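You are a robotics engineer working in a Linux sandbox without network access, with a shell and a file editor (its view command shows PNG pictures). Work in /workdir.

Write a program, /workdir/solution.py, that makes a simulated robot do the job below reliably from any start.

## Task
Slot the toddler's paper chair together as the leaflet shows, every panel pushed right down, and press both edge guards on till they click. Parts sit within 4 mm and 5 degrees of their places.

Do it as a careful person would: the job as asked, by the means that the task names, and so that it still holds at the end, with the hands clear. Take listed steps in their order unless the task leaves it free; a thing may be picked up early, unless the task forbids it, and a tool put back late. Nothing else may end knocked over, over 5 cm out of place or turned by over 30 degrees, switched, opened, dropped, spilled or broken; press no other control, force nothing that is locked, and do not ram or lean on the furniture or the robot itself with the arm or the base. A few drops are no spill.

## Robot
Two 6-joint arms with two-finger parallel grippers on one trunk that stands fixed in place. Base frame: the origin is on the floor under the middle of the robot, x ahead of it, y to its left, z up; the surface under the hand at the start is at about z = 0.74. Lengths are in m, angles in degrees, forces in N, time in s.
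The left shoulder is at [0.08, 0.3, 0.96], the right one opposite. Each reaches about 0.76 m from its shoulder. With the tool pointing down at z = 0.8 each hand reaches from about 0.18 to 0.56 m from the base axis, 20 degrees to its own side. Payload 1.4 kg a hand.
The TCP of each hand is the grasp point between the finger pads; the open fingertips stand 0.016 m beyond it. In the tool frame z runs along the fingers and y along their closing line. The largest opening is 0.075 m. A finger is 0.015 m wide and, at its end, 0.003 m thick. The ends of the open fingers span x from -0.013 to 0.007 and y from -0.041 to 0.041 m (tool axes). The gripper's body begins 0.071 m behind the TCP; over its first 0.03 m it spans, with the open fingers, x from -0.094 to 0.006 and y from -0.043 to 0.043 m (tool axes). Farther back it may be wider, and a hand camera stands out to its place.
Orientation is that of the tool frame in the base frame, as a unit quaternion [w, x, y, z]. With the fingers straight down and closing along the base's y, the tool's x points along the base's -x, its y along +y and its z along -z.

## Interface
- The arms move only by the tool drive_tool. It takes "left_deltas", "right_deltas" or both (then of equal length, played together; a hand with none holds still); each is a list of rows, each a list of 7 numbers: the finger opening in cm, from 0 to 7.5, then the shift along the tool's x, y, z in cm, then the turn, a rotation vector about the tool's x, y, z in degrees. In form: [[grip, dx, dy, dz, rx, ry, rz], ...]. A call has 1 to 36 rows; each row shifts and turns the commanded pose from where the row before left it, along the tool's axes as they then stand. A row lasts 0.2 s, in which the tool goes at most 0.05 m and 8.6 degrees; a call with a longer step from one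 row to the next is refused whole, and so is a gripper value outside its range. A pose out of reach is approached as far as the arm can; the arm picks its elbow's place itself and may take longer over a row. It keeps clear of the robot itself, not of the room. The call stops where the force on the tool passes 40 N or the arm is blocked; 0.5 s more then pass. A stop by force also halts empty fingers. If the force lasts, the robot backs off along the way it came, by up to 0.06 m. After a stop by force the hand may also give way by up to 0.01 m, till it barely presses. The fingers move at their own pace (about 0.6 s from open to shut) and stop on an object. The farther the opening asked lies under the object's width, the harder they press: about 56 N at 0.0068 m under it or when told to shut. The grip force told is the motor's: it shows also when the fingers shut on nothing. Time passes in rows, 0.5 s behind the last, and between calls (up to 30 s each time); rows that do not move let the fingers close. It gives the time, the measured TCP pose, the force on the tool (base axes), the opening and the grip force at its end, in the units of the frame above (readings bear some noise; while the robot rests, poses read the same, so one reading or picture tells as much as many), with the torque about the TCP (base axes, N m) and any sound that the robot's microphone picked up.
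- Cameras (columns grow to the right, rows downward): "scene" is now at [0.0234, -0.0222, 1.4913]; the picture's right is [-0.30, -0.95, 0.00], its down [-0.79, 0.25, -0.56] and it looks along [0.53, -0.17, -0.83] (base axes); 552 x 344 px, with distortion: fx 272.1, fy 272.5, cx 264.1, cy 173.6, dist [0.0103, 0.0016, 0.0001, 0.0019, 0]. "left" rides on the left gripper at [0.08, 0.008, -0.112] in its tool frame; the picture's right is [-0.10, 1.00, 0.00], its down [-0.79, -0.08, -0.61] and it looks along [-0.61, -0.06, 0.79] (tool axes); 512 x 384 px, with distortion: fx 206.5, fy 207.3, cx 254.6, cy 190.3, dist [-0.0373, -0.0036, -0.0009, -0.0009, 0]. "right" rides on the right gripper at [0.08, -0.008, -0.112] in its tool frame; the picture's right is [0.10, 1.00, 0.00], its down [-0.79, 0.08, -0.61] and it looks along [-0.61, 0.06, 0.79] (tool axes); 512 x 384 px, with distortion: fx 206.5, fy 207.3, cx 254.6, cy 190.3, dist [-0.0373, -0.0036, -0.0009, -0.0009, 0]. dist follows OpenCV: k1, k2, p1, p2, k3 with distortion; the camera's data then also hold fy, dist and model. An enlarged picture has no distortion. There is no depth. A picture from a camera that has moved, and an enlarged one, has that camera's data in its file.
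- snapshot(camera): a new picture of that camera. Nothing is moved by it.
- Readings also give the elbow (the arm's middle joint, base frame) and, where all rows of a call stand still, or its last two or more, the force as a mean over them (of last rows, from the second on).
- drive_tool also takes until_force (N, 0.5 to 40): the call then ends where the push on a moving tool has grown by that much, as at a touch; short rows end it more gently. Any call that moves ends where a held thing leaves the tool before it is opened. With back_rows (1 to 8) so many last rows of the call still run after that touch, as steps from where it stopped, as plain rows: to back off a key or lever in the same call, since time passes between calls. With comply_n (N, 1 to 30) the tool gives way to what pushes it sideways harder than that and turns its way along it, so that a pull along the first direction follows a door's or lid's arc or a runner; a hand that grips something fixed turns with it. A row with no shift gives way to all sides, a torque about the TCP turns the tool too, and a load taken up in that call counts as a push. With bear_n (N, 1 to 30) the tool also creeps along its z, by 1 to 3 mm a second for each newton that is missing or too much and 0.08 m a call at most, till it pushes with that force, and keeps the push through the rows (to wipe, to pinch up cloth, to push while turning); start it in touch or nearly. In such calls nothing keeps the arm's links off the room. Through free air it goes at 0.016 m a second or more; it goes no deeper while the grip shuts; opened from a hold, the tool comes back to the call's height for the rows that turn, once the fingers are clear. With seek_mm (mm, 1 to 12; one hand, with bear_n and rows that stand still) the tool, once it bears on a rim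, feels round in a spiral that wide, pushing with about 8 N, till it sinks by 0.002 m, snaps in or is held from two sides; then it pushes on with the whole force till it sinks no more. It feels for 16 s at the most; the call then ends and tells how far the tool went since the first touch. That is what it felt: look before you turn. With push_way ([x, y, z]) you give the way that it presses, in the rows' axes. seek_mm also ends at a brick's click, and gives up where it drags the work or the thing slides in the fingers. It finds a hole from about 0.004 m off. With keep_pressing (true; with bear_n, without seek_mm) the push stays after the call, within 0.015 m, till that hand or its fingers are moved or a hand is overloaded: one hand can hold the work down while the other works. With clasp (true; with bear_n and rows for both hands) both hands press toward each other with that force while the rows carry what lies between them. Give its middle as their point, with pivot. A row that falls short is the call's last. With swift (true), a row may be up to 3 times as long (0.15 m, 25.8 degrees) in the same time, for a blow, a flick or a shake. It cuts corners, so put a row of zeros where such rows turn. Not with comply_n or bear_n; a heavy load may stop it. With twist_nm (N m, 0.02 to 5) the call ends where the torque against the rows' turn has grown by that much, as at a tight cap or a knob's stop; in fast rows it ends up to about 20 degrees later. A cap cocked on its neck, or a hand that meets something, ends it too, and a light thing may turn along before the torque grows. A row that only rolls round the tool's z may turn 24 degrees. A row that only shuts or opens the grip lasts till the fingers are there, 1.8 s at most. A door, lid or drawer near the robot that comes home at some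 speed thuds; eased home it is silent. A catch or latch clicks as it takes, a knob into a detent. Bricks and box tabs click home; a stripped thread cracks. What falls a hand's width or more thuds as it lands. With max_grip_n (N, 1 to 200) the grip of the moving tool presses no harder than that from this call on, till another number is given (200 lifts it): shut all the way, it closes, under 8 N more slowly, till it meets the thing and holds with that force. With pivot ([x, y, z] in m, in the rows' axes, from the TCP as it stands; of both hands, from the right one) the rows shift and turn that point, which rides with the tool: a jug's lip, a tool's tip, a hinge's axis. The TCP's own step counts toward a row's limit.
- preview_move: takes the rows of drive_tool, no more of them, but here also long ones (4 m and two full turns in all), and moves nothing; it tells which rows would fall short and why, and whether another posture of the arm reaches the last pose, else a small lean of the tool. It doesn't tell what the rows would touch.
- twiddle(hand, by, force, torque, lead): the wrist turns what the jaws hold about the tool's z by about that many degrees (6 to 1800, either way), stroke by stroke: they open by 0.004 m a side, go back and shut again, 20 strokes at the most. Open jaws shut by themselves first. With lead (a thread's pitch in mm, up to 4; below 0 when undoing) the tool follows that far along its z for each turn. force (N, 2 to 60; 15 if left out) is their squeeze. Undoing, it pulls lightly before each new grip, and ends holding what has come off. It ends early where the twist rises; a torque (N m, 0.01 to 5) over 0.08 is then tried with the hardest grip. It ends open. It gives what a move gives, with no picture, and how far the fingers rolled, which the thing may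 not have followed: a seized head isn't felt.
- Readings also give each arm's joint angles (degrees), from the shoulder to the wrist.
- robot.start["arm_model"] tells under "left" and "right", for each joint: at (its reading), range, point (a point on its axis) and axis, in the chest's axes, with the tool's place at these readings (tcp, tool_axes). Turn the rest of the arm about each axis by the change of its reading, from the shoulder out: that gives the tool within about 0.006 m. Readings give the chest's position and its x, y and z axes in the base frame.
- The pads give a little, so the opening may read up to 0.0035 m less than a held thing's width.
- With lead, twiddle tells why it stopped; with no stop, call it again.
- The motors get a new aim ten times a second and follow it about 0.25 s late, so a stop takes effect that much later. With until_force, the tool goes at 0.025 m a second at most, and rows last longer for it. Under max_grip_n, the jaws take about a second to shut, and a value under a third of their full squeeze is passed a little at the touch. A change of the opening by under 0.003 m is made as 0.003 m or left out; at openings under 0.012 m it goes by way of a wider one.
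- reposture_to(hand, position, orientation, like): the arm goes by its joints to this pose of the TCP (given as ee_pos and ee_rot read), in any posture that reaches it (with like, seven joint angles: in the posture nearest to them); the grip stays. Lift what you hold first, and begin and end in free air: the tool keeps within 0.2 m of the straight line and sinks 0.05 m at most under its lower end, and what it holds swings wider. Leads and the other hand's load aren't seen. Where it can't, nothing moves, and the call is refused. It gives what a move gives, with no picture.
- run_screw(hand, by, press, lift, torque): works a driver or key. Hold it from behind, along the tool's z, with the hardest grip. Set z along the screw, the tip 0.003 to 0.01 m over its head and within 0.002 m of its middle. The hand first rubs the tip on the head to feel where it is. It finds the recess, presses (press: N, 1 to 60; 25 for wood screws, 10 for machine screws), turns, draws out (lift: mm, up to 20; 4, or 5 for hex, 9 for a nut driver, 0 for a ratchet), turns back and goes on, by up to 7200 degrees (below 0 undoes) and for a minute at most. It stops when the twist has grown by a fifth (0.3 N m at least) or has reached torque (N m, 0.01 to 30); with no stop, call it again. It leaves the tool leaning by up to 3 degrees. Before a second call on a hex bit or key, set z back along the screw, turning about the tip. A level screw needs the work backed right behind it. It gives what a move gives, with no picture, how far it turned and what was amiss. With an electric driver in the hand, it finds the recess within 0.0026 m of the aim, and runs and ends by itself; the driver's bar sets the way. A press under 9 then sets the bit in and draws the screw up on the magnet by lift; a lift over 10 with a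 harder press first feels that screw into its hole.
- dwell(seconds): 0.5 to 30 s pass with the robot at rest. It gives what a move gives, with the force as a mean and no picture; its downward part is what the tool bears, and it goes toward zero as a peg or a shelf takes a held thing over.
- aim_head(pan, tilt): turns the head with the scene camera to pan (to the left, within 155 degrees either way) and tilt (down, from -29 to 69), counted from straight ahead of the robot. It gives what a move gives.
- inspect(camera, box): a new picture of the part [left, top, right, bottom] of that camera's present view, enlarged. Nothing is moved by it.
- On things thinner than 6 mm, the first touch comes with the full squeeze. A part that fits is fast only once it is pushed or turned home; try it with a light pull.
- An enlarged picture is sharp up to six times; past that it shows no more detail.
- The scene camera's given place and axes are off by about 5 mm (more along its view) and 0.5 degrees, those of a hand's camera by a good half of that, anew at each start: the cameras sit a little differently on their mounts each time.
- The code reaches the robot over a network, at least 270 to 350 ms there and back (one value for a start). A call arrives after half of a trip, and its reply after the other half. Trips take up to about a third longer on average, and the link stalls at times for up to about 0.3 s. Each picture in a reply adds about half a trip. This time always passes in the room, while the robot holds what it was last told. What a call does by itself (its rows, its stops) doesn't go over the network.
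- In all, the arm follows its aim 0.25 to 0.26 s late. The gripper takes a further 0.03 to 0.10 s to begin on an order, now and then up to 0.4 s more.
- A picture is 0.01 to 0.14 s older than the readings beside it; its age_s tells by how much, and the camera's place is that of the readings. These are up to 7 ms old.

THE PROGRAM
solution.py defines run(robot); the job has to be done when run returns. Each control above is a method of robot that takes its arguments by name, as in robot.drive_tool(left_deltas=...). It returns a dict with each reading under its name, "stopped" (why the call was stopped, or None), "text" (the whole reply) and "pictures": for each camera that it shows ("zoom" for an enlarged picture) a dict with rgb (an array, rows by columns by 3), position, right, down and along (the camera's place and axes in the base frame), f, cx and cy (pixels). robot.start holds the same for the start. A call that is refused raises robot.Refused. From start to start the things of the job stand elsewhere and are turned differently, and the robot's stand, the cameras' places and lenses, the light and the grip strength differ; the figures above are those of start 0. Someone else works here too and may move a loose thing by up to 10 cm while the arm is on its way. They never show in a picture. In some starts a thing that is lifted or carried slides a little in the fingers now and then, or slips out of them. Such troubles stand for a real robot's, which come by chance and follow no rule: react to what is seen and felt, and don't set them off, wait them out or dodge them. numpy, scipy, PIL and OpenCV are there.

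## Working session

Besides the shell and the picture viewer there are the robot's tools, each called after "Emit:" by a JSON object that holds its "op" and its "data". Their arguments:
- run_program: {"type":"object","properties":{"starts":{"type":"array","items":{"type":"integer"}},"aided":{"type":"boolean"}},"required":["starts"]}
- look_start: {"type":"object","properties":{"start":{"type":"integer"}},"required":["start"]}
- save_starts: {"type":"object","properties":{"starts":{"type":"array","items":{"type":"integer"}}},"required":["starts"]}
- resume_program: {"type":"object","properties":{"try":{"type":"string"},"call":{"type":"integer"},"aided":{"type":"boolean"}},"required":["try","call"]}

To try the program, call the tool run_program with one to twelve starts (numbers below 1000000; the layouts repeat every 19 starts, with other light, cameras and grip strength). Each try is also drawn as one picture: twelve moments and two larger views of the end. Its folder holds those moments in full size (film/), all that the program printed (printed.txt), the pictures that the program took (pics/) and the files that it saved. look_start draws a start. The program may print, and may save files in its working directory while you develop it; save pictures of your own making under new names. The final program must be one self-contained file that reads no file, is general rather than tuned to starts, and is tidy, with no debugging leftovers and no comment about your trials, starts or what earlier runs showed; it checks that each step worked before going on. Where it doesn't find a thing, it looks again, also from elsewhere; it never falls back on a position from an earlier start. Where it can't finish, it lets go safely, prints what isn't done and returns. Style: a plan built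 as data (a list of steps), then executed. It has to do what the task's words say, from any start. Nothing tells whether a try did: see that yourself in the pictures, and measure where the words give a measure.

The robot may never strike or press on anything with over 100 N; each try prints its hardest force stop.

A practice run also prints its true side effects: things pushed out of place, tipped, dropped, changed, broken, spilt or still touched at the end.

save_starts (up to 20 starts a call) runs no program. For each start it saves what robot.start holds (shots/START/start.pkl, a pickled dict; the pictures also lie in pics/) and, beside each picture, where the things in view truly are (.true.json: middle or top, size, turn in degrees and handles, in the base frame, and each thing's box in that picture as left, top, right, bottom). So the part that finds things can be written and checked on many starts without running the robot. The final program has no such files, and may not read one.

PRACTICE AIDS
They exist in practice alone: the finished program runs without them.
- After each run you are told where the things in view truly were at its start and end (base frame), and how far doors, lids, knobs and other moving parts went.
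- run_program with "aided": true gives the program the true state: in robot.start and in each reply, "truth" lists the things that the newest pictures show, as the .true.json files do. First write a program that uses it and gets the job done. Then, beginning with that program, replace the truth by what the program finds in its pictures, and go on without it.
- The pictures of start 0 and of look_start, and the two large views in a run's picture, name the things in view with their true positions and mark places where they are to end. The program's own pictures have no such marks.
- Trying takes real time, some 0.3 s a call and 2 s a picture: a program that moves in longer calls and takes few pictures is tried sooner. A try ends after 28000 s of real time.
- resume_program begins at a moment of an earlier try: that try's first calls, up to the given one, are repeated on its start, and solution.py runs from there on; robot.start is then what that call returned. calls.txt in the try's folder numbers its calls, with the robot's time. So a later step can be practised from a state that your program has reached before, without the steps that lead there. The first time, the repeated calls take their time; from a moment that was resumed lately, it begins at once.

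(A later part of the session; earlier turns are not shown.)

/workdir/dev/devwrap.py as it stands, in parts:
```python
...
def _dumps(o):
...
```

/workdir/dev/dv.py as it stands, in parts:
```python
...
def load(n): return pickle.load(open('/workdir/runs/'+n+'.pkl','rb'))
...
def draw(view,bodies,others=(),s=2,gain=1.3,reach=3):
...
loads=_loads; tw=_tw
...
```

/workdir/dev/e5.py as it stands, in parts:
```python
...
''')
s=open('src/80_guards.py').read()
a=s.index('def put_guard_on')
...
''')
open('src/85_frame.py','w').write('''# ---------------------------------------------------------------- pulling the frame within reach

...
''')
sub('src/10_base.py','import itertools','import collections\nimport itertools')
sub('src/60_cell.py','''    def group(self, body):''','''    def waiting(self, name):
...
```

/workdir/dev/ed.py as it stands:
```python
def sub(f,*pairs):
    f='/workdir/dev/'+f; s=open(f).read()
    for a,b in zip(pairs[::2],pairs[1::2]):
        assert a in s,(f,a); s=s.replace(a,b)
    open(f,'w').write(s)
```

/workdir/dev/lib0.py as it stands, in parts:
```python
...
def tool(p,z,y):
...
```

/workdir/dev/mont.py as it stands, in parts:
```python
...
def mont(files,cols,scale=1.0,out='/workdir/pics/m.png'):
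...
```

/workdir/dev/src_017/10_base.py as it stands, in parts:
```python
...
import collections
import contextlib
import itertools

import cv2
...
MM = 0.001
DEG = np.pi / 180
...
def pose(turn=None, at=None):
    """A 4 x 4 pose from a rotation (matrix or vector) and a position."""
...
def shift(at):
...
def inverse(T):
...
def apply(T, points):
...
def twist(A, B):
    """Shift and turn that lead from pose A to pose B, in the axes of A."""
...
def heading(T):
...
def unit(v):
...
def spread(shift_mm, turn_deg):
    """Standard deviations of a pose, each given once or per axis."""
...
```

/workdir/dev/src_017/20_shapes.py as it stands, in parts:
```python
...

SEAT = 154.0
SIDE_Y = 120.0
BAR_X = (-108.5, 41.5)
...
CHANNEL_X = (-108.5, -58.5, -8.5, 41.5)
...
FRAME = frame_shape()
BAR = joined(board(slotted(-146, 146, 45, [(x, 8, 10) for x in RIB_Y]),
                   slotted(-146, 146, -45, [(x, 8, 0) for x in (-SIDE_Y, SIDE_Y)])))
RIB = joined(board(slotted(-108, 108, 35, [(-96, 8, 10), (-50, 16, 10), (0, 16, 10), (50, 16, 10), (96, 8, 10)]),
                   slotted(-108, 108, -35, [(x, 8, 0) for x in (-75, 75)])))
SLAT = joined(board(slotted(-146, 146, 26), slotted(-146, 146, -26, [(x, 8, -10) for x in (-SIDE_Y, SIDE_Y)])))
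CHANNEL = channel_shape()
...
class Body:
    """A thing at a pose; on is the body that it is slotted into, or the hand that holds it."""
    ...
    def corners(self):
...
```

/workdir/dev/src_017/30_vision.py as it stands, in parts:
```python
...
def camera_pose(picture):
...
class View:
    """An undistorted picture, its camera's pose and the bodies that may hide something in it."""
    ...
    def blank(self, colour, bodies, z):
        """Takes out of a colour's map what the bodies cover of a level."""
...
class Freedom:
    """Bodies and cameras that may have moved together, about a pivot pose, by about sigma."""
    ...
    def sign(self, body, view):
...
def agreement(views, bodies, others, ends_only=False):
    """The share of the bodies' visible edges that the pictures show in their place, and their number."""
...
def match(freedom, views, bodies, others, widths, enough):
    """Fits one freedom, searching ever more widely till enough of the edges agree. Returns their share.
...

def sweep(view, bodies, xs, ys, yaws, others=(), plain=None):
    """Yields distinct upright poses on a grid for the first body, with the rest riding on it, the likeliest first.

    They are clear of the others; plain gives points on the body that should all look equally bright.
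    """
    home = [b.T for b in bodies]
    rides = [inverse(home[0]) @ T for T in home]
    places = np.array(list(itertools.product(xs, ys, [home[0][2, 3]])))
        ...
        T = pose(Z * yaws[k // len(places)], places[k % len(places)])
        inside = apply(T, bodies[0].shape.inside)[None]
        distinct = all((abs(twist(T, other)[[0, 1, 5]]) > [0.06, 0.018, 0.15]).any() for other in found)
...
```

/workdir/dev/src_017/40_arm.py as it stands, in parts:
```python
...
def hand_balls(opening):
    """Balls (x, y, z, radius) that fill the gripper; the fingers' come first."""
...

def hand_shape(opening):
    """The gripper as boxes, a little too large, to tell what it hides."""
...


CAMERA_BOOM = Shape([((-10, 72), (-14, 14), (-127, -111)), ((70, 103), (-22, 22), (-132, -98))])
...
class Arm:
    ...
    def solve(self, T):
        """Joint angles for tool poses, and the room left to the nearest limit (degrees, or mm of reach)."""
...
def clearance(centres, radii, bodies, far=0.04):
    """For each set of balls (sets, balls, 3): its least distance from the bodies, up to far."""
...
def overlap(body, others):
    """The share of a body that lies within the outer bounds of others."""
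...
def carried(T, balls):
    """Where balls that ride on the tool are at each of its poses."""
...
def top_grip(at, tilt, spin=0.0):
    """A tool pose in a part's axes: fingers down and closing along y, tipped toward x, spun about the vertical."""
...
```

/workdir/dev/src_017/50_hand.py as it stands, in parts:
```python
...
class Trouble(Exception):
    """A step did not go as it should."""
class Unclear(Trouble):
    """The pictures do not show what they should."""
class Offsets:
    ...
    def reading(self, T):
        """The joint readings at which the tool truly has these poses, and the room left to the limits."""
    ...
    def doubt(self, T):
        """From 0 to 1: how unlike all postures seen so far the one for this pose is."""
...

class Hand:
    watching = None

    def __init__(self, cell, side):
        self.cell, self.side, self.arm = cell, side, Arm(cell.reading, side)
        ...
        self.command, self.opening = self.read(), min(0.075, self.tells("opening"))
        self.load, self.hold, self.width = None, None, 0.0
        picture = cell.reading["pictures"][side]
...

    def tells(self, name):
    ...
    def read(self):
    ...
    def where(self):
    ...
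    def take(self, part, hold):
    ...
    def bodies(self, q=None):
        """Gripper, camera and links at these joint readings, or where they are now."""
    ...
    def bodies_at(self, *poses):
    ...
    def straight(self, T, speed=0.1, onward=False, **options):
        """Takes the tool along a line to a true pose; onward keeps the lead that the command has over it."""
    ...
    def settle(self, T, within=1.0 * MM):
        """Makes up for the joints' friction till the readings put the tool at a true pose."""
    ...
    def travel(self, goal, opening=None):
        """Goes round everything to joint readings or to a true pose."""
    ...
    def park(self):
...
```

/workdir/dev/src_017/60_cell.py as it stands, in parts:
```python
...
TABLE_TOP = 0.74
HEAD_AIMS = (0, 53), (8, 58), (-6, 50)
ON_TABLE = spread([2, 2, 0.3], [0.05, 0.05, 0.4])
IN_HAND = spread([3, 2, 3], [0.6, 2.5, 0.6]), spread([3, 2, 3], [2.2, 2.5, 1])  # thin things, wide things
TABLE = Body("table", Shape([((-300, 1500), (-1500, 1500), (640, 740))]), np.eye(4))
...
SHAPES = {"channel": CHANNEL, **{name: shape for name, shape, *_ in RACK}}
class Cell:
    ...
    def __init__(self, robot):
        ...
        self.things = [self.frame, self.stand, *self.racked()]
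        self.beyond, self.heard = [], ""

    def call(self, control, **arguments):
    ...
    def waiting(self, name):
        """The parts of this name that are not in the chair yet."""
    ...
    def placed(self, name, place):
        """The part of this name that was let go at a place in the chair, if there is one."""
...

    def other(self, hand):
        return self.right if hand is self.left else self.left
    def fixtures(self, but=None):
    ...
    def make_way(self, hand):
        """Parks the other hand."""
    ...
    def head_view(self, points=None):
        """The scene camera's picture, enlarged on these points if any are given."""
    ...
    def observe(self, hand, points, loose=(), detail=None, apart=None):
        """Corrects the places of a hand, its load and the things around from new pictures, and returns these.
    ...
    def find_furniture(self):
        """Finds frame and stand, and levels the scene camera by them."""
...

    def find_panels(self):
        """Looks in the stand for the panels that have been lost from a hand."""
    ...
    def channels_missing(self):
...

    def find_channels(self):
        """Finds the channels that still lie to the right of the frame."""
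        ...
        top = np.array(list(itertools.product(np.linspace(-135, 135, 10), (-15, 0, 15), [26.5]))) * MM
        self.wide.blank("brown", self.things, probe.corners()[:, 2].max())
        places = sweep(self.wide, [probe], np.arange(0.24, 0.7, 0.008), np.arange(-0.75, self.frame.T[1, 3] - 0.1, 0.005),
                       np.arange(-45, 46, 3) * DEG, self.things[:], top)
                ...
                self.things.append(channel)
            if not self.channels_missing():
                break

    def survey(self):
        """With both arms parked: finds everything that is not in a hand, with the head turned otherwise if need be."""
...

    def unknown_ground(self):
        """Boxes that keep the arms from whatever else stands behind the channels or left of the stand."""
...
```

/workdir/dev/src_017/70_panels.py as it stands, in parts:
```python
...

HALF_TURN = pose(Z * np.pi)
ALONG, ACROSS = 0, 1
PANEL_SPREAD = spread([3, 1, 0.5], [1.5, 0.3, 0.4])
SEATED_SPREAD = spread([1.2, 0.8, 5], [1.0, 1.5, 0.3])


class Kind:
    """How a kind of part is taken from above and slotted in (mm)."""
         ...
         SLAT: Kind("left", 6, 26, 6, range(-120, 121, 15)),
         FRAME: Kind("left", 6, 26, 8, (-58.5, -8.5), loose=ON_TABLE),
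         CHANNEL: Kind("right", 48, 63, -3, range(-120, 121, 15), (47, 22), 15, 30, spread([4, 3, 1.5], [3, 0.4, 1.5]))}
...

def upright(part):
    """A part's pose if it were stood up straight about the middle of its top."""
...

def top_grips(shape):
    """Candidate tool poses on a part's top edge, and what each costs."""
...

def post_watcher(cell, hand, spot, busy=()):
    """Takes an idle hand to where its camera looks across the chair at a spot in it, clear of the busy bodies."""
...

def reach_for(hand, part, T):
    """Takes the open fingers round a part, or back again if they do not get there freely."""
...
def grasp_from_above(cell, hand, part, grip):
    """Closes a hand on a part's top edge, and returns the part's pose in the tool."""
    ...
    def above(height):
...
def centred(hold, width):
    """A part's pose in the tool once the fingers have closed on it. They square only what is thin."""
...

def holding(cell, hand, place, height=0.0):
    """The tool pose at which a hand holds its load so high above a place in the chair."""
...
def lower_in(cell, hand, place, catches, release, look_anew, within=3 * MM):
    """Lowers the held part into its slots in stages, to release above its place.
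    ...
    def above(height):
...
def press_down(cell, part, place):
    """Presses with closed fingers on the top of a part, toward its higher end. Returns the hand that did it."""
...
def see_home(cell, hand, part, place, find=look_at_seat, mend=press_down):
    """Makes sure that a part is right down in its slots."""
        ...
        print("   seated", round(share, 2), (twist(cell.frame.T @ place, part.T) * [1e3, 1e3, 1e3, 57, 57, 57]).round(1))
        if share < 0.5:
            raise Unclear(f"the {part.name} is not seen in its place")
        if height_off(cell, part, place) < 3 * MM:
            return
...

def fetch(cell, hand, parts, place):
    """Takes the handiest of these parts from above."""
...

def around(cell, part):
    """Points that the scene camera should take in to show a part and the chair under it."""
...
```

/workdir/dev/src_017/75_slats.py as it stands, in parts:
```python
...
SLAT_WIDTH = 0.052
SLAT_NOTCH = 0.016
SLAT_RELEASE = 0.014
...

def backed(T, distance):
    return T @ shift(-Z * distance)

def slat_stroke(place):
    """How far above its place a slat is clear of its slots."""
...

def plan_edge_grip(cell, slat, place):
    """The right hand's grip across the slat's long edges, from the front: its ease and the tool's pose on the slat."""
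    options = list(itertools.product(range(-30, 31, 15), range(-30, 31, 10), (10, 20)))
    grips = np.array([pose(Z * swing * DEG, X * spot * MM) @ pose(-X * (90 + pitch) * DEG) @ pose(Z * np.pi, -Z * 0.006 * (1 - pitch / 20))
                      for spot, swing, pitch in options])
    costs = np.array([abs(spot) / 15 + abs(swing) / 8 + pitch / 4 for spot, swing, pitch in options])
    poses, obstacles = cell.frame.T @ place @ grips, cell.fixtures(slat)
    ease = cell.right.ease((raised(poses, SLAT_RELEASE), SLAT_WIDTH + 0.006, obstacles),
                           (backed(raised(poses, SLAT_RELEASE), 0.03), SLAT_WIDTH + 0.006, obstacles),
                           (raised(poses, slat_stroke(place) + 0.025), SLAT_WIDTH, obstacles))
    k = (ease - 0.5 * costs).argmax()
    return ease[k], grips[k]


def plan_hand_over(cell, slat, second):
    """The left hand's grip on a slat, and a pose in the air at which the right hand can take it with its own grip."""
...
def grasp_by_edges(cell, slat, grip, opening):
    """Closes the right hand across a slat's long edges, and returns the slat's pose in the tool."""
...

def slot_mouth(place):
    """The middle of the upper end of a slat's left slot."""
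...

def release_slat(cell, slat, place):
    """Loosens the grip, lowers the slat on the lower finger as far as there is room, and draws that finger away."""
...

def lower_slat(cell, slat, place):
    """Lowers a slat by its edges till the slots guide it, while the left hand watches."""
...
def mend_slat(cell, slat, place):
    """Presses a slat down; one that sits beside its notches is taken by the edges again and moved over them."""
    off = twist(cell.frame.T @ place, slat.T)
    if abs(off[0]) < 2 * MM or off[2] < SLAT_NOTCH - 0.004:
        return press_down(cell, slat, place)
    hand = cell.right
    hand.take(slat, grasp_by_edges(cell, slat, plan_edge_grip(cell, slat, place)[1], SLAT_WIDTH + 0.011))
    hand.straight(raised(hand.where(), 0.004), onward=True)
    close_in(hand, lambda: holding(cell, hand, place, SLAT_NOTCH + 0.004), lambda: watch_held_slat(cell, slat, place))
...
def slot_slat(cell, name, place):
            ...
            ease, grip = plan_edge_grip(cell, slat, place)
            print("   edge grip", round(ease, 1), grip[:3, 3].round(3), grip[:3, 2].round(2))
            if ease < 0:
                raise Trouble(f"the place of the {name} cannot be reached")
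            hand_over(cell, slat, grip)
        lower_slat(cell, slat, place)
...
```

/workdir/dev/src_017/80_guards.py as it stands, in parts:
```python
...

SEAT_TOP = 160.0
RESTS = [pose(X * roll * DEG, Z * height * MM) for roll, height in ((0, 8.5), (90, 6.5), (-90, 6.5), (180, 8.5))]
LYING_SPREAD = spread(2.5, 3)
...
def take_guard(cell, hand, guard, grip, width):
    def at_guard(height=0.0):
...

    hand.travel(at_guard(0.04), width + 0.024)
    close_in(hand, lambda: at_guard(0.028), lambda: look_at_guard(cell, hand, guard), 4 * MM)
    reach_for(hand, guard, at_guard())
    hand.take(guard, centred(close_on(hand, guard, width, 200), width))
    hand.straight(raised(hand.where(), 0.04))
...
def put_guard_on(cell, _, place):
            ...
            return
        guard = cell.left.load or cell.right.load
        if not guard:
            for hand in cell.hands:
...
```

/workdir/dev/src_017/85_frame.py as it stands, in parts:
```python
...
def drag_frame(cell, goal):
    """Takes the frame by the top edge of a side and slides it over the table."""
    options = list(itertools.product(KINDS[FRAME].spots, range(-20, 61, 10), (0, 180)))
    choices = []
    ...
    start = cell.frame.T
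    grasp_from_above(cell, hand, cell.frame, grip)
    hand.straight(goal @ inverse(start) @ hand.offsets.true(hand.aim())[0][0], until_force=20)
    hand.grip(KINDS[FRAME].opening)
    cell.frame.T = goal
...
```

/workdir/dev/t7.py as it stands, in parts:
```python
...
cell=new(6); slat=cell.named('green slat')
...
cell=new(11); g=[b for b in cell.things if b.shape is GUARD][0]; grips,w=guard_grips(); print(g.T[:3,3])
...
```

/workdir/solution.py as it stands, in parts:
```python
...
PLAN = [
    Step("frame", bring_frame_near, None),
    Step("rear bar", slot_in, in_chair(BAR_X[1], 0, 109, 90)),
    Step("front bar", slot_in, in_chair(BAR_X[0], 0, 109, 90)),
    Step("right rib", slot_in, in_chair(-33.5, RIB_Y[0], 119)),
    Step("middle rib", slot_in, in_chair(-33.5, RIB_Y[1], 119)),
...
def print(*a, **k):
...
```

```bash
cd /workdir/dev; cat > src/65_grips.py <<'E'
# ---------------------------------------------------------------- grips

HALF_TURN = pose(Z * np.pi)
RACKED_SPREAD = spread([3, 1, 0.5], [1.5, 0.3, 0.4])
LOOSE_SPREAD = spread([4, 3, 1.5], [3, 0.4, 1.5])
Grip = collections.namedtuple("Grip", "T back width opening force cost")  # T and the way back are in the part's axes


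class Kind:
    """How a kind of part is taken from above and slotted in (mm, N)."""

    def __init__(self, side, width, opening, depth, spots, catches=(), release=-1, force=200):
        self.side, self.spots, self.force = side, spots, force
        self.width, self.opening, self.depth, self.release = (v * MM for v in (width, opening, depth, release))
        self.catches = np.array(catches) * MM


KINDS = {BAR: Kind("left", 6, 26, 14, (-90, -76, -44, -30, -16, 16, 30, 44, 76, 90), (90, 45)),
         RIB: Kind("left", 6, 26, 14, (-75, -25, 25, 75), (70, 35)),
         SLAT: Kind("left", 6, 26, 14, range(-120, 121, 15)),
         CHANNEL: Kind("right", 48, 63, -3, range(-120, 121, 15), (47, 22), 15, 30)}
EDGES = {BAR: (52, 56, X, 29, (-30, 30)),  # width, opening, closing line, height and spots of grips across the edges
         RIB: (34, 46, X, 24, (-25, 25)),
         SLAT: (52, 66, Z, 0, range(-105, 106, 15)),
         CHANNEL: (53, 67, Z, 0, (-90, -30, 30, 90))}
EDGE_FORCE = 30


def raised(T, height):
    return shift(Z * height) @ T


def backed(T, distance):
    return T @ shift(-Z * distance)


def tool_poses(T, grips, distance=0.0):
    """The tool's poses for these grips on a part at pose T, drawn back by a distance."""
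    poses = np.array([grip.T for grip in grips])
    poses[:, :3, 3] += distance * np.array([grip.back for grip in grips])
    return T @ poses


def fitting(shape, grips):
    """Those grips at which the gripper's body and camera are clear of the part."""
    balls = hand_balls(0)
    balls = balls[balls[:, 2] < -0.07]
    balls[-1, 3] += 0.015
    gaps = clearance(carried(tool_poses(np.eye(4), grips), balls), balls[:, 3], [Body("part", shape, np.eye(4))])
    return list(itertools.compress(grips, gaps > 4 * MM))


@functools.cache
def top_grips(shape):
    """Grips on a part's faces from above."""
    kind = KINDS[shape]
    return fitting(shape, [Grip(top_grip([spot * MM, 0, shape.hull[1, 2] - kind.depth], tilt * DEG, spin * DEG), Z,
                                kind.width, kind.opening, kind.force, abs(spot) / 40 + abs(tilt) / 25)
                           for spot, tilt, spin in itertools.product(kind.spots, range(-35, 61, 5), (0, 180))])


@functools.cache
def spare_grips(shape):
    """Grips for a part that has fallen over: across its edges from either face, or on its faces at an end."""
    (width, opening, line, height, spots), grips = EDGES[shape], []
    for spot, face, flip, lean, out in itertools.product(spots, (-Y, Y), (-1, 1), (-20, 0, 20), (3, 10.5)):
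        at = np.array([spot, 0, height]) * MM + face * shape.hull[1, 1]
        T = backed(pose(np.c_[np.cross(face, flip * line), flip * line, -face], at) @ pose(Y * lean * DEG), out * MM)
        grips.append(Grip(T, -T[:3, 2], width * MM, opening * MM, EDGE_FORCE, abs(spot) / 40 + abs(lean) / 20 + out / 3))
    for end, tilt, spin, inset in itertools.product((-1, 1), range(45, 91, 15), (0, 1), (4, -4)):
        T = top_grip(X * end * (shape.hull[1, 0] - inset * MM), (2 * spin - 1) * end * tilt * DEG, spin * np.pi)
        grips += [Grip(T, -T[:3, 2], 0.006, 0.016, 200, 8 - inset / 2)] * (shape is not CHANNEL)
    return fitting(shape, grips)


# ---------------------------------------------------------------- taking a part

def get_bearings(cell, hand, over):
    """Before a hand's first job: looks down on things from high above, to learn how far its readings are off."""
    if not hand.offsets.seen:
        cell.make_way(hand)
        x, y = min(over.T[0, 3], 0.48), over.T[1, 3]
        options = np.array(list(itertools.product((0, 0.04, 0.08, 0.12), (0, 0.04), (0, 10, 20, 30))))
        poses = np.array([top_grip([x - back, y, 0.96 + up], tilt * DEG) for back, up, tilt in options])
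        q, room = hand.offsets.reading(poses)
        ease = np.minimum(room, hand.room(q, cell.obstacles(hand), hand_balls(0.075)) / MM - 30)
        hand.travel(poses[(ease.clip(None, 5) - options @ [20, 20, 0.08]).argmax()])
        cell.observe(hand, over.corners())


def look(cell, hand, points, loose=(), detail=None):
    """Looks with a hand's own camera and the head's, and makes sure that the parts in question are there."""
    views = cell.observe(hand, points, loose, detail)
    for part in [part for part, _ in loose] + ([hand.load] if hand.load else []):
        share, count = agreement(views, [part], cell.things)
        ends, end_count = agreement(views, [part], cell.things, ends_only=True)
        slid = part.shape is CHANNEL and not part.on and end_count >= 8 and ends < 0.5
        if share < (0.4 if part is hand.load else 0.5) or count < 8 or slid:
            part.on = part.on if part.on in cell.hands else None
            raise Unclear(f"the {part.name} is not where it was")


def close_in(hand, goal, look_anew, within=3 * MM):
    """Looks and corrects till the tool truly stands at the pose that goal() gives."""
    for _ in range(4):
        look_anew()
        off = np.linalg.norm(twist(hand.where(), goal()) * [1, 1, 1, 0.14, 0.14, 0.14])
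        if off > within:
            hand.straight(goal())
        hand.settle(goal(), within / 3)
        if off < 2 * within:
            return
    raise Trouble(f"the {hand.side} hand does not come to rest in its place")


def reach_for(hand, part, T):
    """Takes the open fingers round a part, or back again if they do not get there freely."""
    start = hand.where()
    way = (T - start)[:3, 3]
    if hand.straight(T, until_force=12) or (T - hand.where())[:3, 3] @ unit(way) > 0.009:
        hand.straight(start)
        raise Trouble(f"the {hand.side} hand met something on its way to the {part.name}")
    hand.settle(T, 1.5 * MM)


def close_on(hand, part, grip):
    """Shuts the fingers on a part, and returns its pose in the tool. They centre it, and square it if it is thin."""
    hold, hand.last_grip = inverse(hand.where()) @ part.T, grip
    if abs(hand.grip(0, max_grip_n=grip.force) - grip.width + MM) > 3.6 * MM:
        hand.grip(grip.opening)
        raise Trouble(f"the {hand.side} hand did not close on the {part.name}")
    if grip.width < 0.02:
        across = hold[:3, abs(hold[1, :3]).argmax()]
        hold = pose(np.cross(across, Y * np.sign(across[1]))) @ hold
    return shift(-Y * apply(hold, grip.T[:3, 3])[1]) @ hold


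def grasp(cell, hand, part, grip):
    """Brings a hand to a part by sight and shuts it. Returns the part's pose in the tool."""
    if part.on:
        play = RACKED_SPREAD if part.on is cell.stand else spread(2, 0.8)
    else:
        play = ON_TABLE if part is cell.frame else LOOSE_SPREAD

    def before(distance):
        return tool_poses(part.T, [grip], distance)[0]

    def look_anew():
        look(cell, hand, part.corners(), [(part, play)])

    hand.travel(before(0.056 + 0.025 * hand.offsets.doubt(before(0))), grip.opening)
    close_in(hand, lambda: before(0.046), look_anew, min(5 * MM, (grip.opening - grip.width) / 2))
    reach_for(hand, part, before(0))
    if not part.on:
        look_anew()
        hand.settle(before(0), (grip.opening - grip.width) / 2)
    return close_on(hand, part, grip)


def pick_up(cell, hand, part, grip):
    hand.take(part, grasp(cell, hand, part, grip))
    hand.straight(raised(hand.where(), 0.1), 0.15)
    cell.observe(hand, part.corners())


def let_go(hand, on, by=0.012):
    part = hand.load
    hand.load, part.on = None, on
    hand.grip(min(0.075, hand.tells("opening") + by))


# ---------------------------------------------------------------- passing a part from hand to hand

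def takeable(cell, hand, part, grips):
    """Those grips with which a hand can pick a part up; the tighter they are, the more they cost."""
    obstacles, ease = cell.fixtures(part), []
    for opening, group in itertools.groupby(grips, lambda grip: grip.opening):
        some = list(group)
        poses, starts = tool_poses(part.T, some), tool_poses(part.T, some, 0.06)
        ease += list(hand.ease((poses, opening, obstacles), (starts, opening, obstacles), (raised(poses, 0.1), 0, [])))
    return [grip._replace(cost=grip.cost + 2 * max(0, 11 - e)) for grip, e in zip(grips, ease) if e > 3]


def grip_pairs(firsts, seconds):
    """Pairs of grips that two hands can have on one part, the cheapest first, each with the gap between the hands."""
    balls, pairs = hand_balls(seconds[0].opening), []
    takers = np.hstack([carried(tool_poses(np.eye(4), seconds, distance), balls) for distance in (0, 0.06)])
    for first in firsts:
        giver = [Body("hand", shape, tool_poses(np.eye(4), [first], distance)[0])
                 for shape in (hand_shape(first.opening), CAMERA_BOOM) for distance in (0, 0.045)]
        gaps = clearance(takers, np.tile(balls[:, 3], 2), giver)
        pairs += [(first, second, gap) for second, gap in zip(seconds, gaps) if gap > 0.012]
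    return sorted(pairs, key=lambda pair: pair[0].cost + pair[1].cost + max(0, 33 - pair[2] / MM) / 2)


def plan_hand_over(cell, giver, part, seconds):
    """The giver's grip on a part, one of the second grips for the other hand, and the part's pose in the air."""
    taker, obstacles = cell.other(giver), cell.fixtures(part)
    if giver.load:
        firsts = [giver.last_grip._replace(T=inverse(giver.hold))]
    else:
        firsts = takeable(cell, giver, part, top_grips(part.shape) + ([] if part.on else spare_grips(part.shape)))
    pairs = grip_pairs(firsts, seconds)[:300] if seconds else []
    level = np.array([pose(Z * yaw * DEG, at) for *at, yaw in itertools.product(
        np.arange(0.3, 0.55, 0.04), np.arange(-0.12, 0.2, 0.06), (1.0, 1.06, 1.12), range(0, 360, 15))])
    for roll in (0, 45, -45, 90, -90):
        places, rooms = level @ pose(X * roll * DEG), {}
        places = places[clearance(carried(places, part.shape.corners), np.zeros(8), obstacles) > 0.03]
        far = np.linalg.norm(places[:, :3, 3] - apply(cell.frame.T, [-0.06, 0, 0.28]), axis=1)
        for first, second, gap in pairs:
            for hand, grip in ((giver, first), (taker, second)):
                if id(grip) not in rooms:
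                    rooms[id(grip)] = np.minimum(*(hand.arm.solve(tool_poses(places, [grip], d))[1] for d in (0, 0.06)))
            room = np.minimum(rooms[id(first)], rooms[id(second)]).clip(None, 15)
            for place in places[np.argsort(15 * far - room - 99 * (room > 9))[:min(12, (room > 9).sum())]]:
                giving, q = (place @ first.T)[None], taker.offsets.reading(tool_poses(place, [second, second], 0))[0]
                if (clearance(carried(place[None], part.shape.balls), part.shape.balls[:, 3], obstacles)[0] > 0.025
                        and giver.ease((giving, first.opening, obstacles))[0] > 8
                        and taker.ease(*((tool_poses(place, [second], d), second.opening, obstacles) for d in (0, 0.06)))[0] > 8
                        and taker.room(q, giver.bodies_at(*giving), hand_balls(second.opening))[0] > min(0.025, gap - 0.008)):
                    print("   meeting", roll, round(heading(place) / DEG), place[:3, 3].round(2), "first", (first.T[:3, 3] / MM).round(), first.T[:3, 2].round(2), round(first.cost, 1), "second", (second.T[:3, 3] / MM).round(), second.T[:3, 2].round(2), round(gap / MM))
                    return first, second, place
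    raise Trouble(f"no way is found to pass the {part.name} from hand to hand")


def hand_over(cell, giver, part, seconds):
    """Picks a part up with one hand and passes it to the other, which takes it with one of these grips."""
    taker = cell.other(giver)
    get_bearings(cell, taker, cell.frame)
    get_bearings(cell, giver, part.on or part)
    cell.make_way(giver)
    first, second, meeting = plan_hand_over(cell, giver, part, seconds)
    if not giver.load:
        pick_up(cell, giver, part, first)
    giver.travel(meeting @ inverse(giver.hold))
    cell.observe(giver, part.corners())
    hold = grasp(cell, taker, part, second)
    let_go(giver, None, first.opening - first.width + MM)
    taker.take(part, hold)
    giver.straight(shift(part.T[:3, :3] @ first.back * 0.045) @ giver.where())


E
python3 - <<'E'
import re
from ed import sub
f='/workdir/dev/src/70_panels.py'; s=open(f).read()
def cut(s,a,b):
    i=s.index(a); j=s.index(b,i); return s[:i]+s[j:]
s=cut(s,'HALF_TURN = ','ALONG, ACROSS')
s=cut(s,'PANEL_SPREAD =','SEATED_SPREAD')
s=cut(s,'class Kind:','def upright(')
s=cut(s,'def top_grips(','def post_watcher(')
s=cut(s,'def reach_for(','def holding(')
s=cut(s,'def fetch(','def around(')
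s=s.replace('def post_watcher(','''def slotting_ease(cell, hand, part, place, grips):
    """For the two ways round in which a part fits its place, and for each grip: how easily a hand gets it there."""
    kind, obstacles = KINDS[part.shape], cell.fixtures(part)
    return np.array([hand.ease((raised(poses, kind.release), kind.width + 0.012, obstacles),
                               (raised(poses, kind.catches[0] + 0.025), kind.width, obstacles))
                     for poses in (tool_poses(cell.frame.T @ way, grips) for way in (place, place @ HALF_TURN))])


def plan_top_grip(cell, part, place):
    """The best grip for taking a part and slotting it in, and its ease."""
    kind, grips = KINDS[part.shape], top_grips(part.shape)
    hand, plumb = getattr(cell, kind.side), inverse(part.T) @ upright(part)
    if 3 * DEG < abs(part.T[2, 1]) < 20 * DEG:
        grips = grips + [grip._replace(T=plumb @ grip.T, back=part.T[2, :3], cost=grip.cost + 3) for grip in grips]
    poses = tool_poses(part.T, grips)
    ease = hand.ease((poses, kind.opening, cell.fixtures(part)), (raised(poses, 0.1), kind.opening, []))
    grips, ease = list(itertools.compress(grips, ease > -3)), ease[ease > -3]
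    if not grips:
        return -99, None
    ease = np.minimum(ease, slotting_ease(cell, hand, part, place, grips).max(0))
    k = np.where(ease > 4, ease - 0.7 * np.array([grip.cost for grip in grips]), ease - 4).argmax()
    return ease[k], grips[k]


def post_watcher(''')
s=s.replace('def around(','''def fetch(cell, name, place):
    """Gets the handiest part of this name into a hand, by its top. One that has fallen over goes by both hands."""
    hand = cell.holder() or getattr(cell, KINDS[SHAPES[name]].side)
    part = hand.load
    if not part:
        parts = cell.waiting(name)
        cell.make_way(hand)
        get_bearings(cell, hand, parts[0].on or parts[len(parts) // 2])
        (ease, grip), part = max(((plan_top_grip(cell, part, place), part) for part in parts),
                                 key=lambda option: min(option[0][0], 6) + 100 * option[1].T[1, 3])
        if ease >= (4 if abs(part.T[2, 1]) > 0.5 else 0):
            print("   grip", round(ease), round(grip.T[0, 3] / MM), round(np.arcsin(grip.T[0, 2]) / DEG), round(np.arcsin(grip.T[1, 2]) / DEG))
            pick_up(cell, hand, part, grip)
    if not hand.load or hand.last_grip.back[2] < 0.9:
        grips = top_grips(part.shape)
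        ease = slotting_ease(cell, cell.other(hand), part, place, grips).max(0)
        hand_over(cell, hand, part, [grip._replace(cost=grip.cost + 12 - e) for grip, e in zip(grips, ease) if e > 2])
        hand.park()


def slot_in(cell, name, place):
    """Lowers a cross bar, rib or channel into its slots."""
    kind = KINDS[SHAPES[name]]
    hand = getattr(cell, kind.side)
    if not cell.placed(name, place):
        fetch(cell, name, place)
        hand = cell.holder()
        part, grip = hand.load, hand.last_grip._replace(T=inverse(hand.hold))
        way = (place, place @ HALF_TURN)[slotting_ease(cell, hand, part, place, [grip]).argmax()]
        lower_in(cell, hand, way, list(zip(kind.catches, (ACROSS, ALONG))), kind.release,
                 lambda: look(cell, hand, around(cell, part)))
        let_go(hand, cell.frame)
        part.T = cell.frame.T @ place
        hand.straight(raised(hand.where(), 0.055))
    see_home(cell, hand, cell.placed(name, place), place)


def around(''')
s=s.replace('''        if share < 0.5:
            raise Unclear(f"the {part.name} is not seen in its place")''','''        if share < 0.5:
            part.on = None
            raise Unclear(f"the {part.name} is not seen in its place")''')
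open(f,'w').write(s)

f='/workdir/dev/src/75_slats.py'; s=open(f).read()
s=cut(s,'def backed(','def slat_stroke(')
s=cut(s,'def plan_edge_grip(','def slot_mouth(')
s=s.replace('def slot_mouth(','''def plan_edge_grip(cell, slat, place):
    """The right hand's best grip across the slat's long edges, from the front, and its ease."""
    grips = []
    for spot, swing, pitch in itertools.product(range(-30, 31, 15), range(-30, 31, 10), (10, 20)):
        T = backed(pose(Z * swing * DEG, X * spot * MM) @ pose(-X * (90 + pitch) * DEG) @ HALF_TURN, 0.006 * (1 - pitch / 20))
        grips.append(Grip(T, -T[:3, 2], SLAT_WIDTH, 0.075, EDGE_FORCE, abs(spot) / 15 + abs(swing) / 8 + (20 - pitch) / 2))
    poses, obstacles = tool_poses(cell.frame.T @ place, grips), cell.fixtures(slat)
    ease = cell.right.ease((raised(poses, SLAT_RELEASE), SLAT_WIDTH + 0.006, obstacles),
                           (backed(raised(poses, SLAT_RELEASE), 0.03), SLAT_WIDTH + 0.006, obstacles),
                           (raised(poses, slat_stroke(place) + 0.025), SLAT_WIDTH, obstacles))
    k = (ease - 0.5 * np.array([grip.cost for grip in grips])).argmax()
    return ease[k], grips[k]


def slot_mouth(''')
s=cut(s,'def release_slat(','def lower_slat(')
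s=s.replace('def lower_slat(','''def draw_out(hand, sink):
    """Draws the lower finger from under a slat. It sinks meanwhile, so that it cannot bind and drag the chair along."""
    T = hand.where()
    back = -unit(T[:3, 2] * [1, 1, 0])
    hand.straight(shift(0.016 * back - sink * Z) @ T, 0.03, onward=True)
    print("   drawn", ((hand.where() - T)[:3, 3] / MM).round(1), round(-np.arcsin(T[2, 2]) / DEG))
    hand.straight(shift(0.012 * back) @ backed(hand.where(), 0.03), 0.05, onward=True)


def release_slat(cell, slat, place):
    """Loosens the grip, and lowers the slat on the lower finger till that slips away under it."""
    hand = cell.right
    height = twist(cell.frame.T @ place, slat.T)[2]
    let_go(hand, cell.frame, 0.004)
    slat.T = cell.frame.T @ place
    hand.opening += 0.003
    draw_out(hand, max(height - SLAT_RELEASE + 0.003, 0.003))


def lower_slat(''')
s=s.replace('''    off = twist(cell.frame.T @ place, slat.T)
    if abs(off[0]) < 2 * MM or off[2] < SLAT_NOTCH - 0.004:
        return press_down(cell, slat, place)
    hand = cell.right
    hand.take(slat, grasp_by_edges(cell, slat, plan_edge_grip(cell, slat, place)[1], SLAT_WIDTH + 0.011))
''','''    off, hand, balls = twist(cell.frame.T @ place, slat.T), cell.right, hand_balls(cell.right.opening)
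    if clearance(carried(hand.where()[None], balls), balls[:, 3], [slat])[0] < 0.01:
        draw_out(hand, 0.005)
        return hand
    if abs(off[0]) < 2 * MM or off[2] < SLAT_NOTCH - 0.004:
        return press_down(cell, slat, place)
    hand.take(slat, grasp(cell, hand, slat, plan_edge_grip(cell, slat, place)[1]._replace(opening=SLAT_WIDTH + 0.011)))
''')
s=s.replace('grip[:3, 3].round(3), grip[:3, 2].round(2))','grip.T[:3, 3].round(3), grip.T[:3, 2].round(2))').replace('hand_over(cell, slat, grip)','hand_over(cell, cell.left, slat, [grip])')
open(f,'w').write(s)

sub('src/10_base.py','import contextlib\n','import contextlib\nimport functools\n')
sub('src/40_arm.py','def hand_shape(','@functools.lru_cache(64)\ndef hand_shape(')
sub('src/50_hand.py','class Hand:\n    watching = None\n\n','class Hand:\n    """An arm with its gripper and camera; hold is the pose of its load in the tool."""\n\n',
 'self.load, self.hold, self.width = None, None, 0.0','self.load, self.hold, self.width, self.last_grip, self.watching = None, None, 0.0, None, None')
sub('src/80_guards.py','''    hand.travel(at_guard(0.04), width + 0.024)
''','''    hand.travel(at_guard(0.04), width + 0.024)
''','centred(close_on(hand, guard, width, 200), width)','close_on(hand, guard, Grip(grip, Z, width, width + 0.024, 200, 0))',
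 'guard = cell.left.load or cell.right.load\n        if not guard:','guard = cell.holder() and cell.holder().load\n        if not guard:','SEAT_TOP = 160.0\n','')
sub('src/20_shapes.py','SEAT = 154.0\n','SEAT, SEAT_TOP = 154.0, 160.0\n')
sub('src/85_frame.py','KINDS[FRAME].spots','(-58.5, -8.5)','grasp_from_above(cell, hand, cell.frame, grip)','grasp(cell, hand, cell.frame, Grip(grip, Z, 0.006, 0.026, 200, 0))','KINDS[FRAME].opening','0.026')
sub('src/30_vision.py','others=(), plain=None):\n    """Yields distinct upright poses on a grid for the first body, with the rest riding on it, the likeliest first.\n',
 'others=(), plain=None, roll=0.0):\n    """Yields distinct poses on a level grid for the first body, with the rest riding on it, the likeliest first.\n',
 'rides = [inverse(home[0]) @ T for T in home]','rides = [pose(X * roll) @ inverse(home[0]) @ T for T in home]',
 'inside = apply(T, bodies[0].shape.inside)[None]','inside = apply(T @ rides[0], bodies[0].shape.inside)[None]','            yield T\n','            yield T @ rides[0]\n')
f='/workdir/dev/src/60_cell.py'; s=open(f).read()
s=cut(s,'    def find_panels(','    def find_channels(')
s=s.replace('    def find_channels(','''    def missing(self, name):
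        return (len(CHANNEL_X) if name == "channel" else 1) - sum(body.name == name for body in self.things)

    def find_channels(''')
s=cut(s,'    def survey(','    def unknown_ground(')
s=s.replace('    def unknown_ground(','''    def fallen_poses(self, part):
        """Likely poses round where a part was lost: upright, leaning or flat, on the table, the stand or the seat."""
        xs, ys = (middle + np.arange(-0.12, 0.121, step) for middle, step in zip(part.T[:2, 3], (0.008, 0.005)))
        yaws, alike = heading(part.T) + np.arange(-36, 37, 3) * DEG, [b for b in self.things if b.shape is part.shape]
        for floor, roll in itertools.product((15, SEAT_TOP), np.arange(-90, 91, 30) * DEG):
            below = apply(pose(X * roll), part.shape.corners)[:, 2].min()
            probe = Body(part.name, part.shape, shift(Z * (TABLE_TOP + floor * MM - below)), part.colour)
            yield from itertools.islice(sweep(self.wide, [probe], xs, ys, yaws, alike, roll=roll), 3 if floor < 99 else 1)

    def find_fallen(self, part):
        """Looks for the pose of a lost part that explains the most of the picture. Returns whether there is one."""
        places = [self.frame.T @ step.place for step in PLAN if step.part == part.name]
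        poses = places + list(self.fallen_poses(part))
        view = self.head_view(np.vstack([apply(T, part.shape.corners) for T in poses[len(places):]]))

        def explained(bodies):
            share, count = agreement([view], bodies, bodies)
            return (share - 0.5) * count

        fits, plain = [], explained(self.things)
        for T in poses:
            probe = Body(part.name, part.shape, T, part.colour)
            share = match(Freedom([probe], T, FALLEN_SPREAD), [view], [probe], self.things, (1,), 1)
            if share > 0.55 and overlap(probe, [b for b in self.things if b.shape is part.shape]) < 0.3:
                fits.append((explained(self.things + [probe]) - plain, probe))
        for gain, probe in sorted(fits, key=lambda fit: -fit[0])[:3]:
            close = self.head_view(probe.corners())
            share = match(Freedom([probe], probe.T, FALLEN_SPREAD), [close], [probe], self.things, (0.3, 1), 0.85)
            print("   fallen", part.name, round(gain), round(share, 2), probe.T[:3, 3].round(3), round(heading(probe.T) / DEG), probe.T[2, :3].round(2))
            if gain > 8 and share > 0.7:
                if any(abs(twist(T, probe.T)[:2]).max() < 0.008 for T in places) and probe.T[2, 2] > 0.95:
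                    probe.on = self.frame
                self.things.append(probe)
                return True
        return False

    def survey(self):
        """With both arms parked: finds everything that is not in a hand, with the head turned otherwise if need be."""
        self.lost += [body for body in self.things if not body.on and body.name in SHAPES]
        for aim in HEAD_AIMS:
            self.call("aim_head", pan=aim[0], tilt=aim[1])
            self.wide = self.head_view()
            self.things = [b for b in self.things if b.on or b in (self.frame, self.stand)]
            try:
                self.find_furniture()
            except Unclear:
                if aim == HEAD_AIMS[-1]:
                    raise
                continue
            if self.missing("channel"):
                self.find_channels()
            for part in self.lost:
                if self.missing(part.name) and overlap(part, [b for b in self.things if b.name == part.name]) < 0.5:
                    self.find_fallen(part)
            if not any(map(self.missing, SHAPES)):
                self.lost = []
                break
        self.beyond = self.beyond or self.unknown_ground()

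    def unknown_ground(''')
s=s.replace('self.channels_missing()','self.missing("channel")').replace('self.beyond, self.heard = [], ""','self.beyond, self.lost, self.heard = [], [], ""')
s=s.replace('IN_HAND =','FALLEN_SPREAD = spread(4, [6, 1.5, 1.5])\nIN_HAND =')
s=s.replace('''    def other(self, hand):''','''    def holder(self):
        return next((hand for hand in self.hands if hand.load), None)

    def other(self, hand):''')
s=s.replace('''        self.wide.blank("brown", self.things, probe.corners()[:, 2].max())
''','''        self.wide.blank("brown", self.things, probe.corners()[:, 2].max())
''')
open(f,'w').write(s)
E
python3 build.py x3.py && python3 -m pyflakes ../solution.py 2>/dev/null | head; ls ../runs/017_start91/pics | grep -v json | sed -n '/39[5-9]\|40[0-9]/p' | tr '\n' ' '
```

```text
401_scene.png 402_zoom.png 403_zoom.png 404_zoom.png 406_scene.png 407_zoom.png 408_zoom.png 409_zoom.png 
```

```bash
cd /workdir/dev; python3 - <<'E'
from ed import sub
sub('src/60_cell.py','''        yaws, alike = heading(part.T) + np.arange(-36, 37, 3) * DEG, [b for b in self.things if b.shape is part.shape]
''','''        yaws, view = heading(part.T) + np.arange(-36, 37, 3) * DEG, self.head_view()
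        others = [body for body in self.things if body is not self.stand]
''','sweep(self.wide, [probe], xs, ys, yaws, alike, roll=roll)','sweep(view, [probe], xs, ys, yaws, others, roll=roll)')
E
cat > t34.py <<'E'
from dv import *
import dv
def pv(run,n,cell,kind):
    p=json.load(open('/workdir/runs/%s/pics/%03d_%s.json'%(run,n,kind))); p['rgb']=cv2.imread('/workdir/runs/%s/pics/%03d_%s.png'%(run,n,kind))[...,::-1].copy()
    return View(p,camera_pose(p)@cell.head_fix)
def upgrade(cell):
    cell.lost=getattr(cell,'lost',[])
    for h in cell.hands: h.last_grip=getattr(h,'last_grip',None); h.watching=getattr(h,'watching',None)
if __name__=='__main__':
    run='017_start91'; cell=loads(open('/workdir/runs/%s/ck_9.pkl'%run,'rb').read()); upgrade(cell)
    g=[b for b in cell.things if b.name=='green slat'][0]; cell.things.remove(g); g.T=raised(g.T,.1); g.on=None
    vs=iter([pv(run,401,cell,'scene'),pv(run,403,cell,'zoom')]+[pv(run,404,cell,'zoom')]*3); cell.head_view=lambda *a:next(vs)
    t=time.time(); print(cell.find_fallen(g),time.time()-t)
    p=cell.things[-1]; print(apply(inverse(cell.frame.T),p.T[:3,3])*1e3)
    mont([draw(pv(run,404,cell,'zoom'),[p],cell.things)],1)
    open('c91.pkl','wb').write(dv._dumps(cell.things))
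    place=PLAN[10].place; t=time.time(); e,grip=plan_edge_grip(cell,p,place); print(e,grip.T[:3,2],time.time()-t)
    fs=sorted(takeable(cell,cell.left,p,top_grips(SLAT)+spare_grips(SLAT)),key=lambda g:g.cost)
    for f in fs[:8]:
        b=hand_balls(f.opening); print(round(f.cost,1),(f.T[:3,3]*1e3).round(),f.T[:3,2].round(2),f.T[:3,0].round(2),f.width,clearance(carried((p.T@f.T)[None],b),b[:,3],cell.fixtures(p))*1e3)
    plan_hand_over(cell,cell.left,p,[grip]); print(time.time()-t)
E
python3 t34.py
```

```text
   fallen green slat 63 0.86 [0.444 0.32  0.781] 2 [ 0.01 -0.69  0.73]
True 4.235394239425659
[ 55.532 406.569  40.221]
12.0 [ 0.     0.94  -0.342] 0.1923048496246338Traceback (most recent call last):
  File "/workdir/dev/t34.py", line 21, in <module>
    plan_hand_over(cell,cell.left,p,[grip]); print(time.time()-t)
    ~~~~~~~~~~~~~~^^^^^^^^^^^^^^^^^^^^^^^^^
  File "/workdir/dev/src/65_grips.py", line 223, in plan_hand_over
    raise Trouble(f"no way is found to pass the {part.name} from hand to hand")
dv.Trouble: no way is found to pass the green slat from hand to hand
```

View /workdir/pics/m.png

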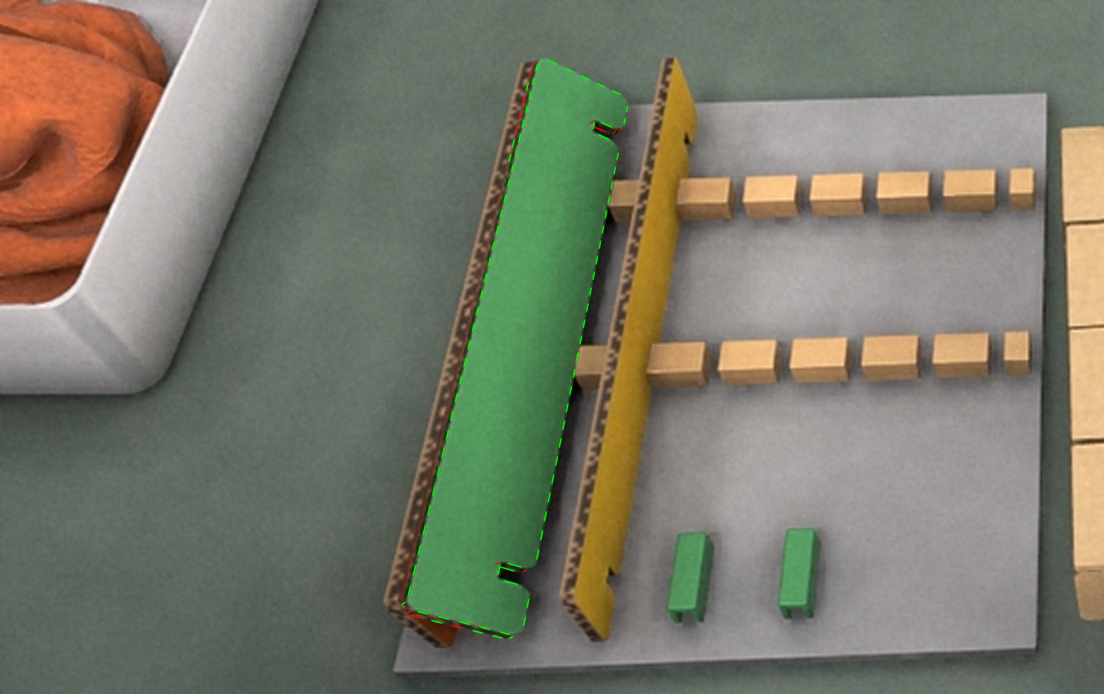

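```bash
cd /workdir/dev; cat > t35.py <<'E'
from t34 import *
run='017_start91'; cell=loads(open('/workdir/runs/%s/ck_9.pkl'%run,'rb').read()); upgrade(cell)
th=loads(open('c91.pkl','rb').read()); p=th[-1]; cell.things=[b for b in cell.things if b.name!='green slat']+[p]; p.T=raised(p.T,.002)
out=[]
for end,tilt,spin,inset,h,rl in itertools.product((-1,1),range(10,61,10),(0,1),(8,4,0,-4),(-8,0,8),(-20,-10,0,10,20)):
    T=top_grip(X*end*(.146-inset*MM)+Z*h*MM,(2*spin-1)*end*tilt*DEG,spin*np.pi)@pose(X*rl*DEG)
    out.append((end,tilt,spin,inset,h,rl,T))
P=p.T@np.array([o[-1] for o in out]); b=hand_balls(.016); ob=cell.fixtures(p)
e=cell.left.ease((P,.016,[])); c=clearance(carried(P,b),b[:,3],ob)*1e3; e2=cell.left.ease((P,.016,ob))
tip=np.array([(x,0,z) for z in range(-10,16,2) for x in range(-16,7,2) if x>-9-(15-z)*.8])*MM
ov=(abs(carried(np.array([o[-1] for o in out]),tip))<[.146,.01,.026]).all(2).sum(1)*4
for k in np.argsort(-np.minimum(np.minimum(e,e2)-10,c).clip(None,1)-ov/60)[:14]: print(out[k][:-1],round(e[k]),round(e2[k]),round(c[k],1),'area',ov[k])
E
python3 t35.py
```

```text
(-1, 10, 0, 8, 8, -10) 12 3 -6.9 area 584
(-1, 10, 0, 8, 8, -20) 12 3 -6.9 area 584
(-1, 10, 0, 4, 8, -20) 12 4 -6.2 area 520
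(-1, 10, 0, 8, 0, -10) 12 3 -7.3 area 584
(-1, 10, 0, 4, 8, -10) 12 4 -6.4 area 520
(-1, 10, 0, 4, 0, -10) 12 3 -6.9 area 520
(-1, 10, 0, 0, 8, -20) 12 4 -6.2 area 408
(-1, 10, 0, 8, 0, -20) 12 1 -8.5 area 584
(-1, 10, 0, -4, 8, -20) 12 5 -5.5 area 304
(-1, 10, 0, 4, 0, -20) 12 1 -7.6 area 520
(-1, 10, 0, 0, 8, -10) 12 2 -6.4 area 412
(-1, 10, 0, 0, 0, -20) 12 1 -7.6 area 408
(-1, 10, 0, 0, 0, -10) 12 1 -6.5 area 412
(-1, 10, 0, 8, -8, -10) 12 -2 -8.6 area 584
```

```bash
cd /workdir/dev; sed -i 's|^for k in np.argsort.*\[:14\]:|for k in np.argsort(-np.minimum(np.minimum(e,e2)-6,c).clip(None,1)-ov/1000+99*(ov<60))[:14]:|' t35.py; python3 t35.py
```

```text
(-1, 10, 0, -4, 8, -20) 12 5 -5.5 area 304
(-1, 10, 0, 4, 8, -20) 12 4 -6.2 area 520
(-1, 10, 0, 0, 8, -20) 12 4 -6.2 area 408
(-1, 10, 0, 4, 8, -10) 12 4 -6.4 area 520
(-1, 10, 0, 0, 8, -10) 12 2 -6.4 area 412
(-1, 10, 0, 0, 0, -10) 12 1 -6.5 area 412
(-1, 10, 0, 8, 8, -10) 12 3 -6.9 area 584
(-1, 10, 0, 8, 8, -20) 12 3 -6.9 area 584
(-1, 10, 0, 4, 0, -10) 12 3 -6.9 area 520
(-1, 10, 0, -4, 0, -20) 12 2 -6.8 area 304
(-1, 10, 0, 8, 0, -10) 12 3 -7.3 area 584
(-1, 10, 0, -4, 8, -10) 12 -1 -5.7 area 308
(-1, 10, 0, 4, 0, -20) 12 1 -7.6 area 520
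(-1, 10, 0, 0, 0, -20) 12 1 -7.6 area 408
```

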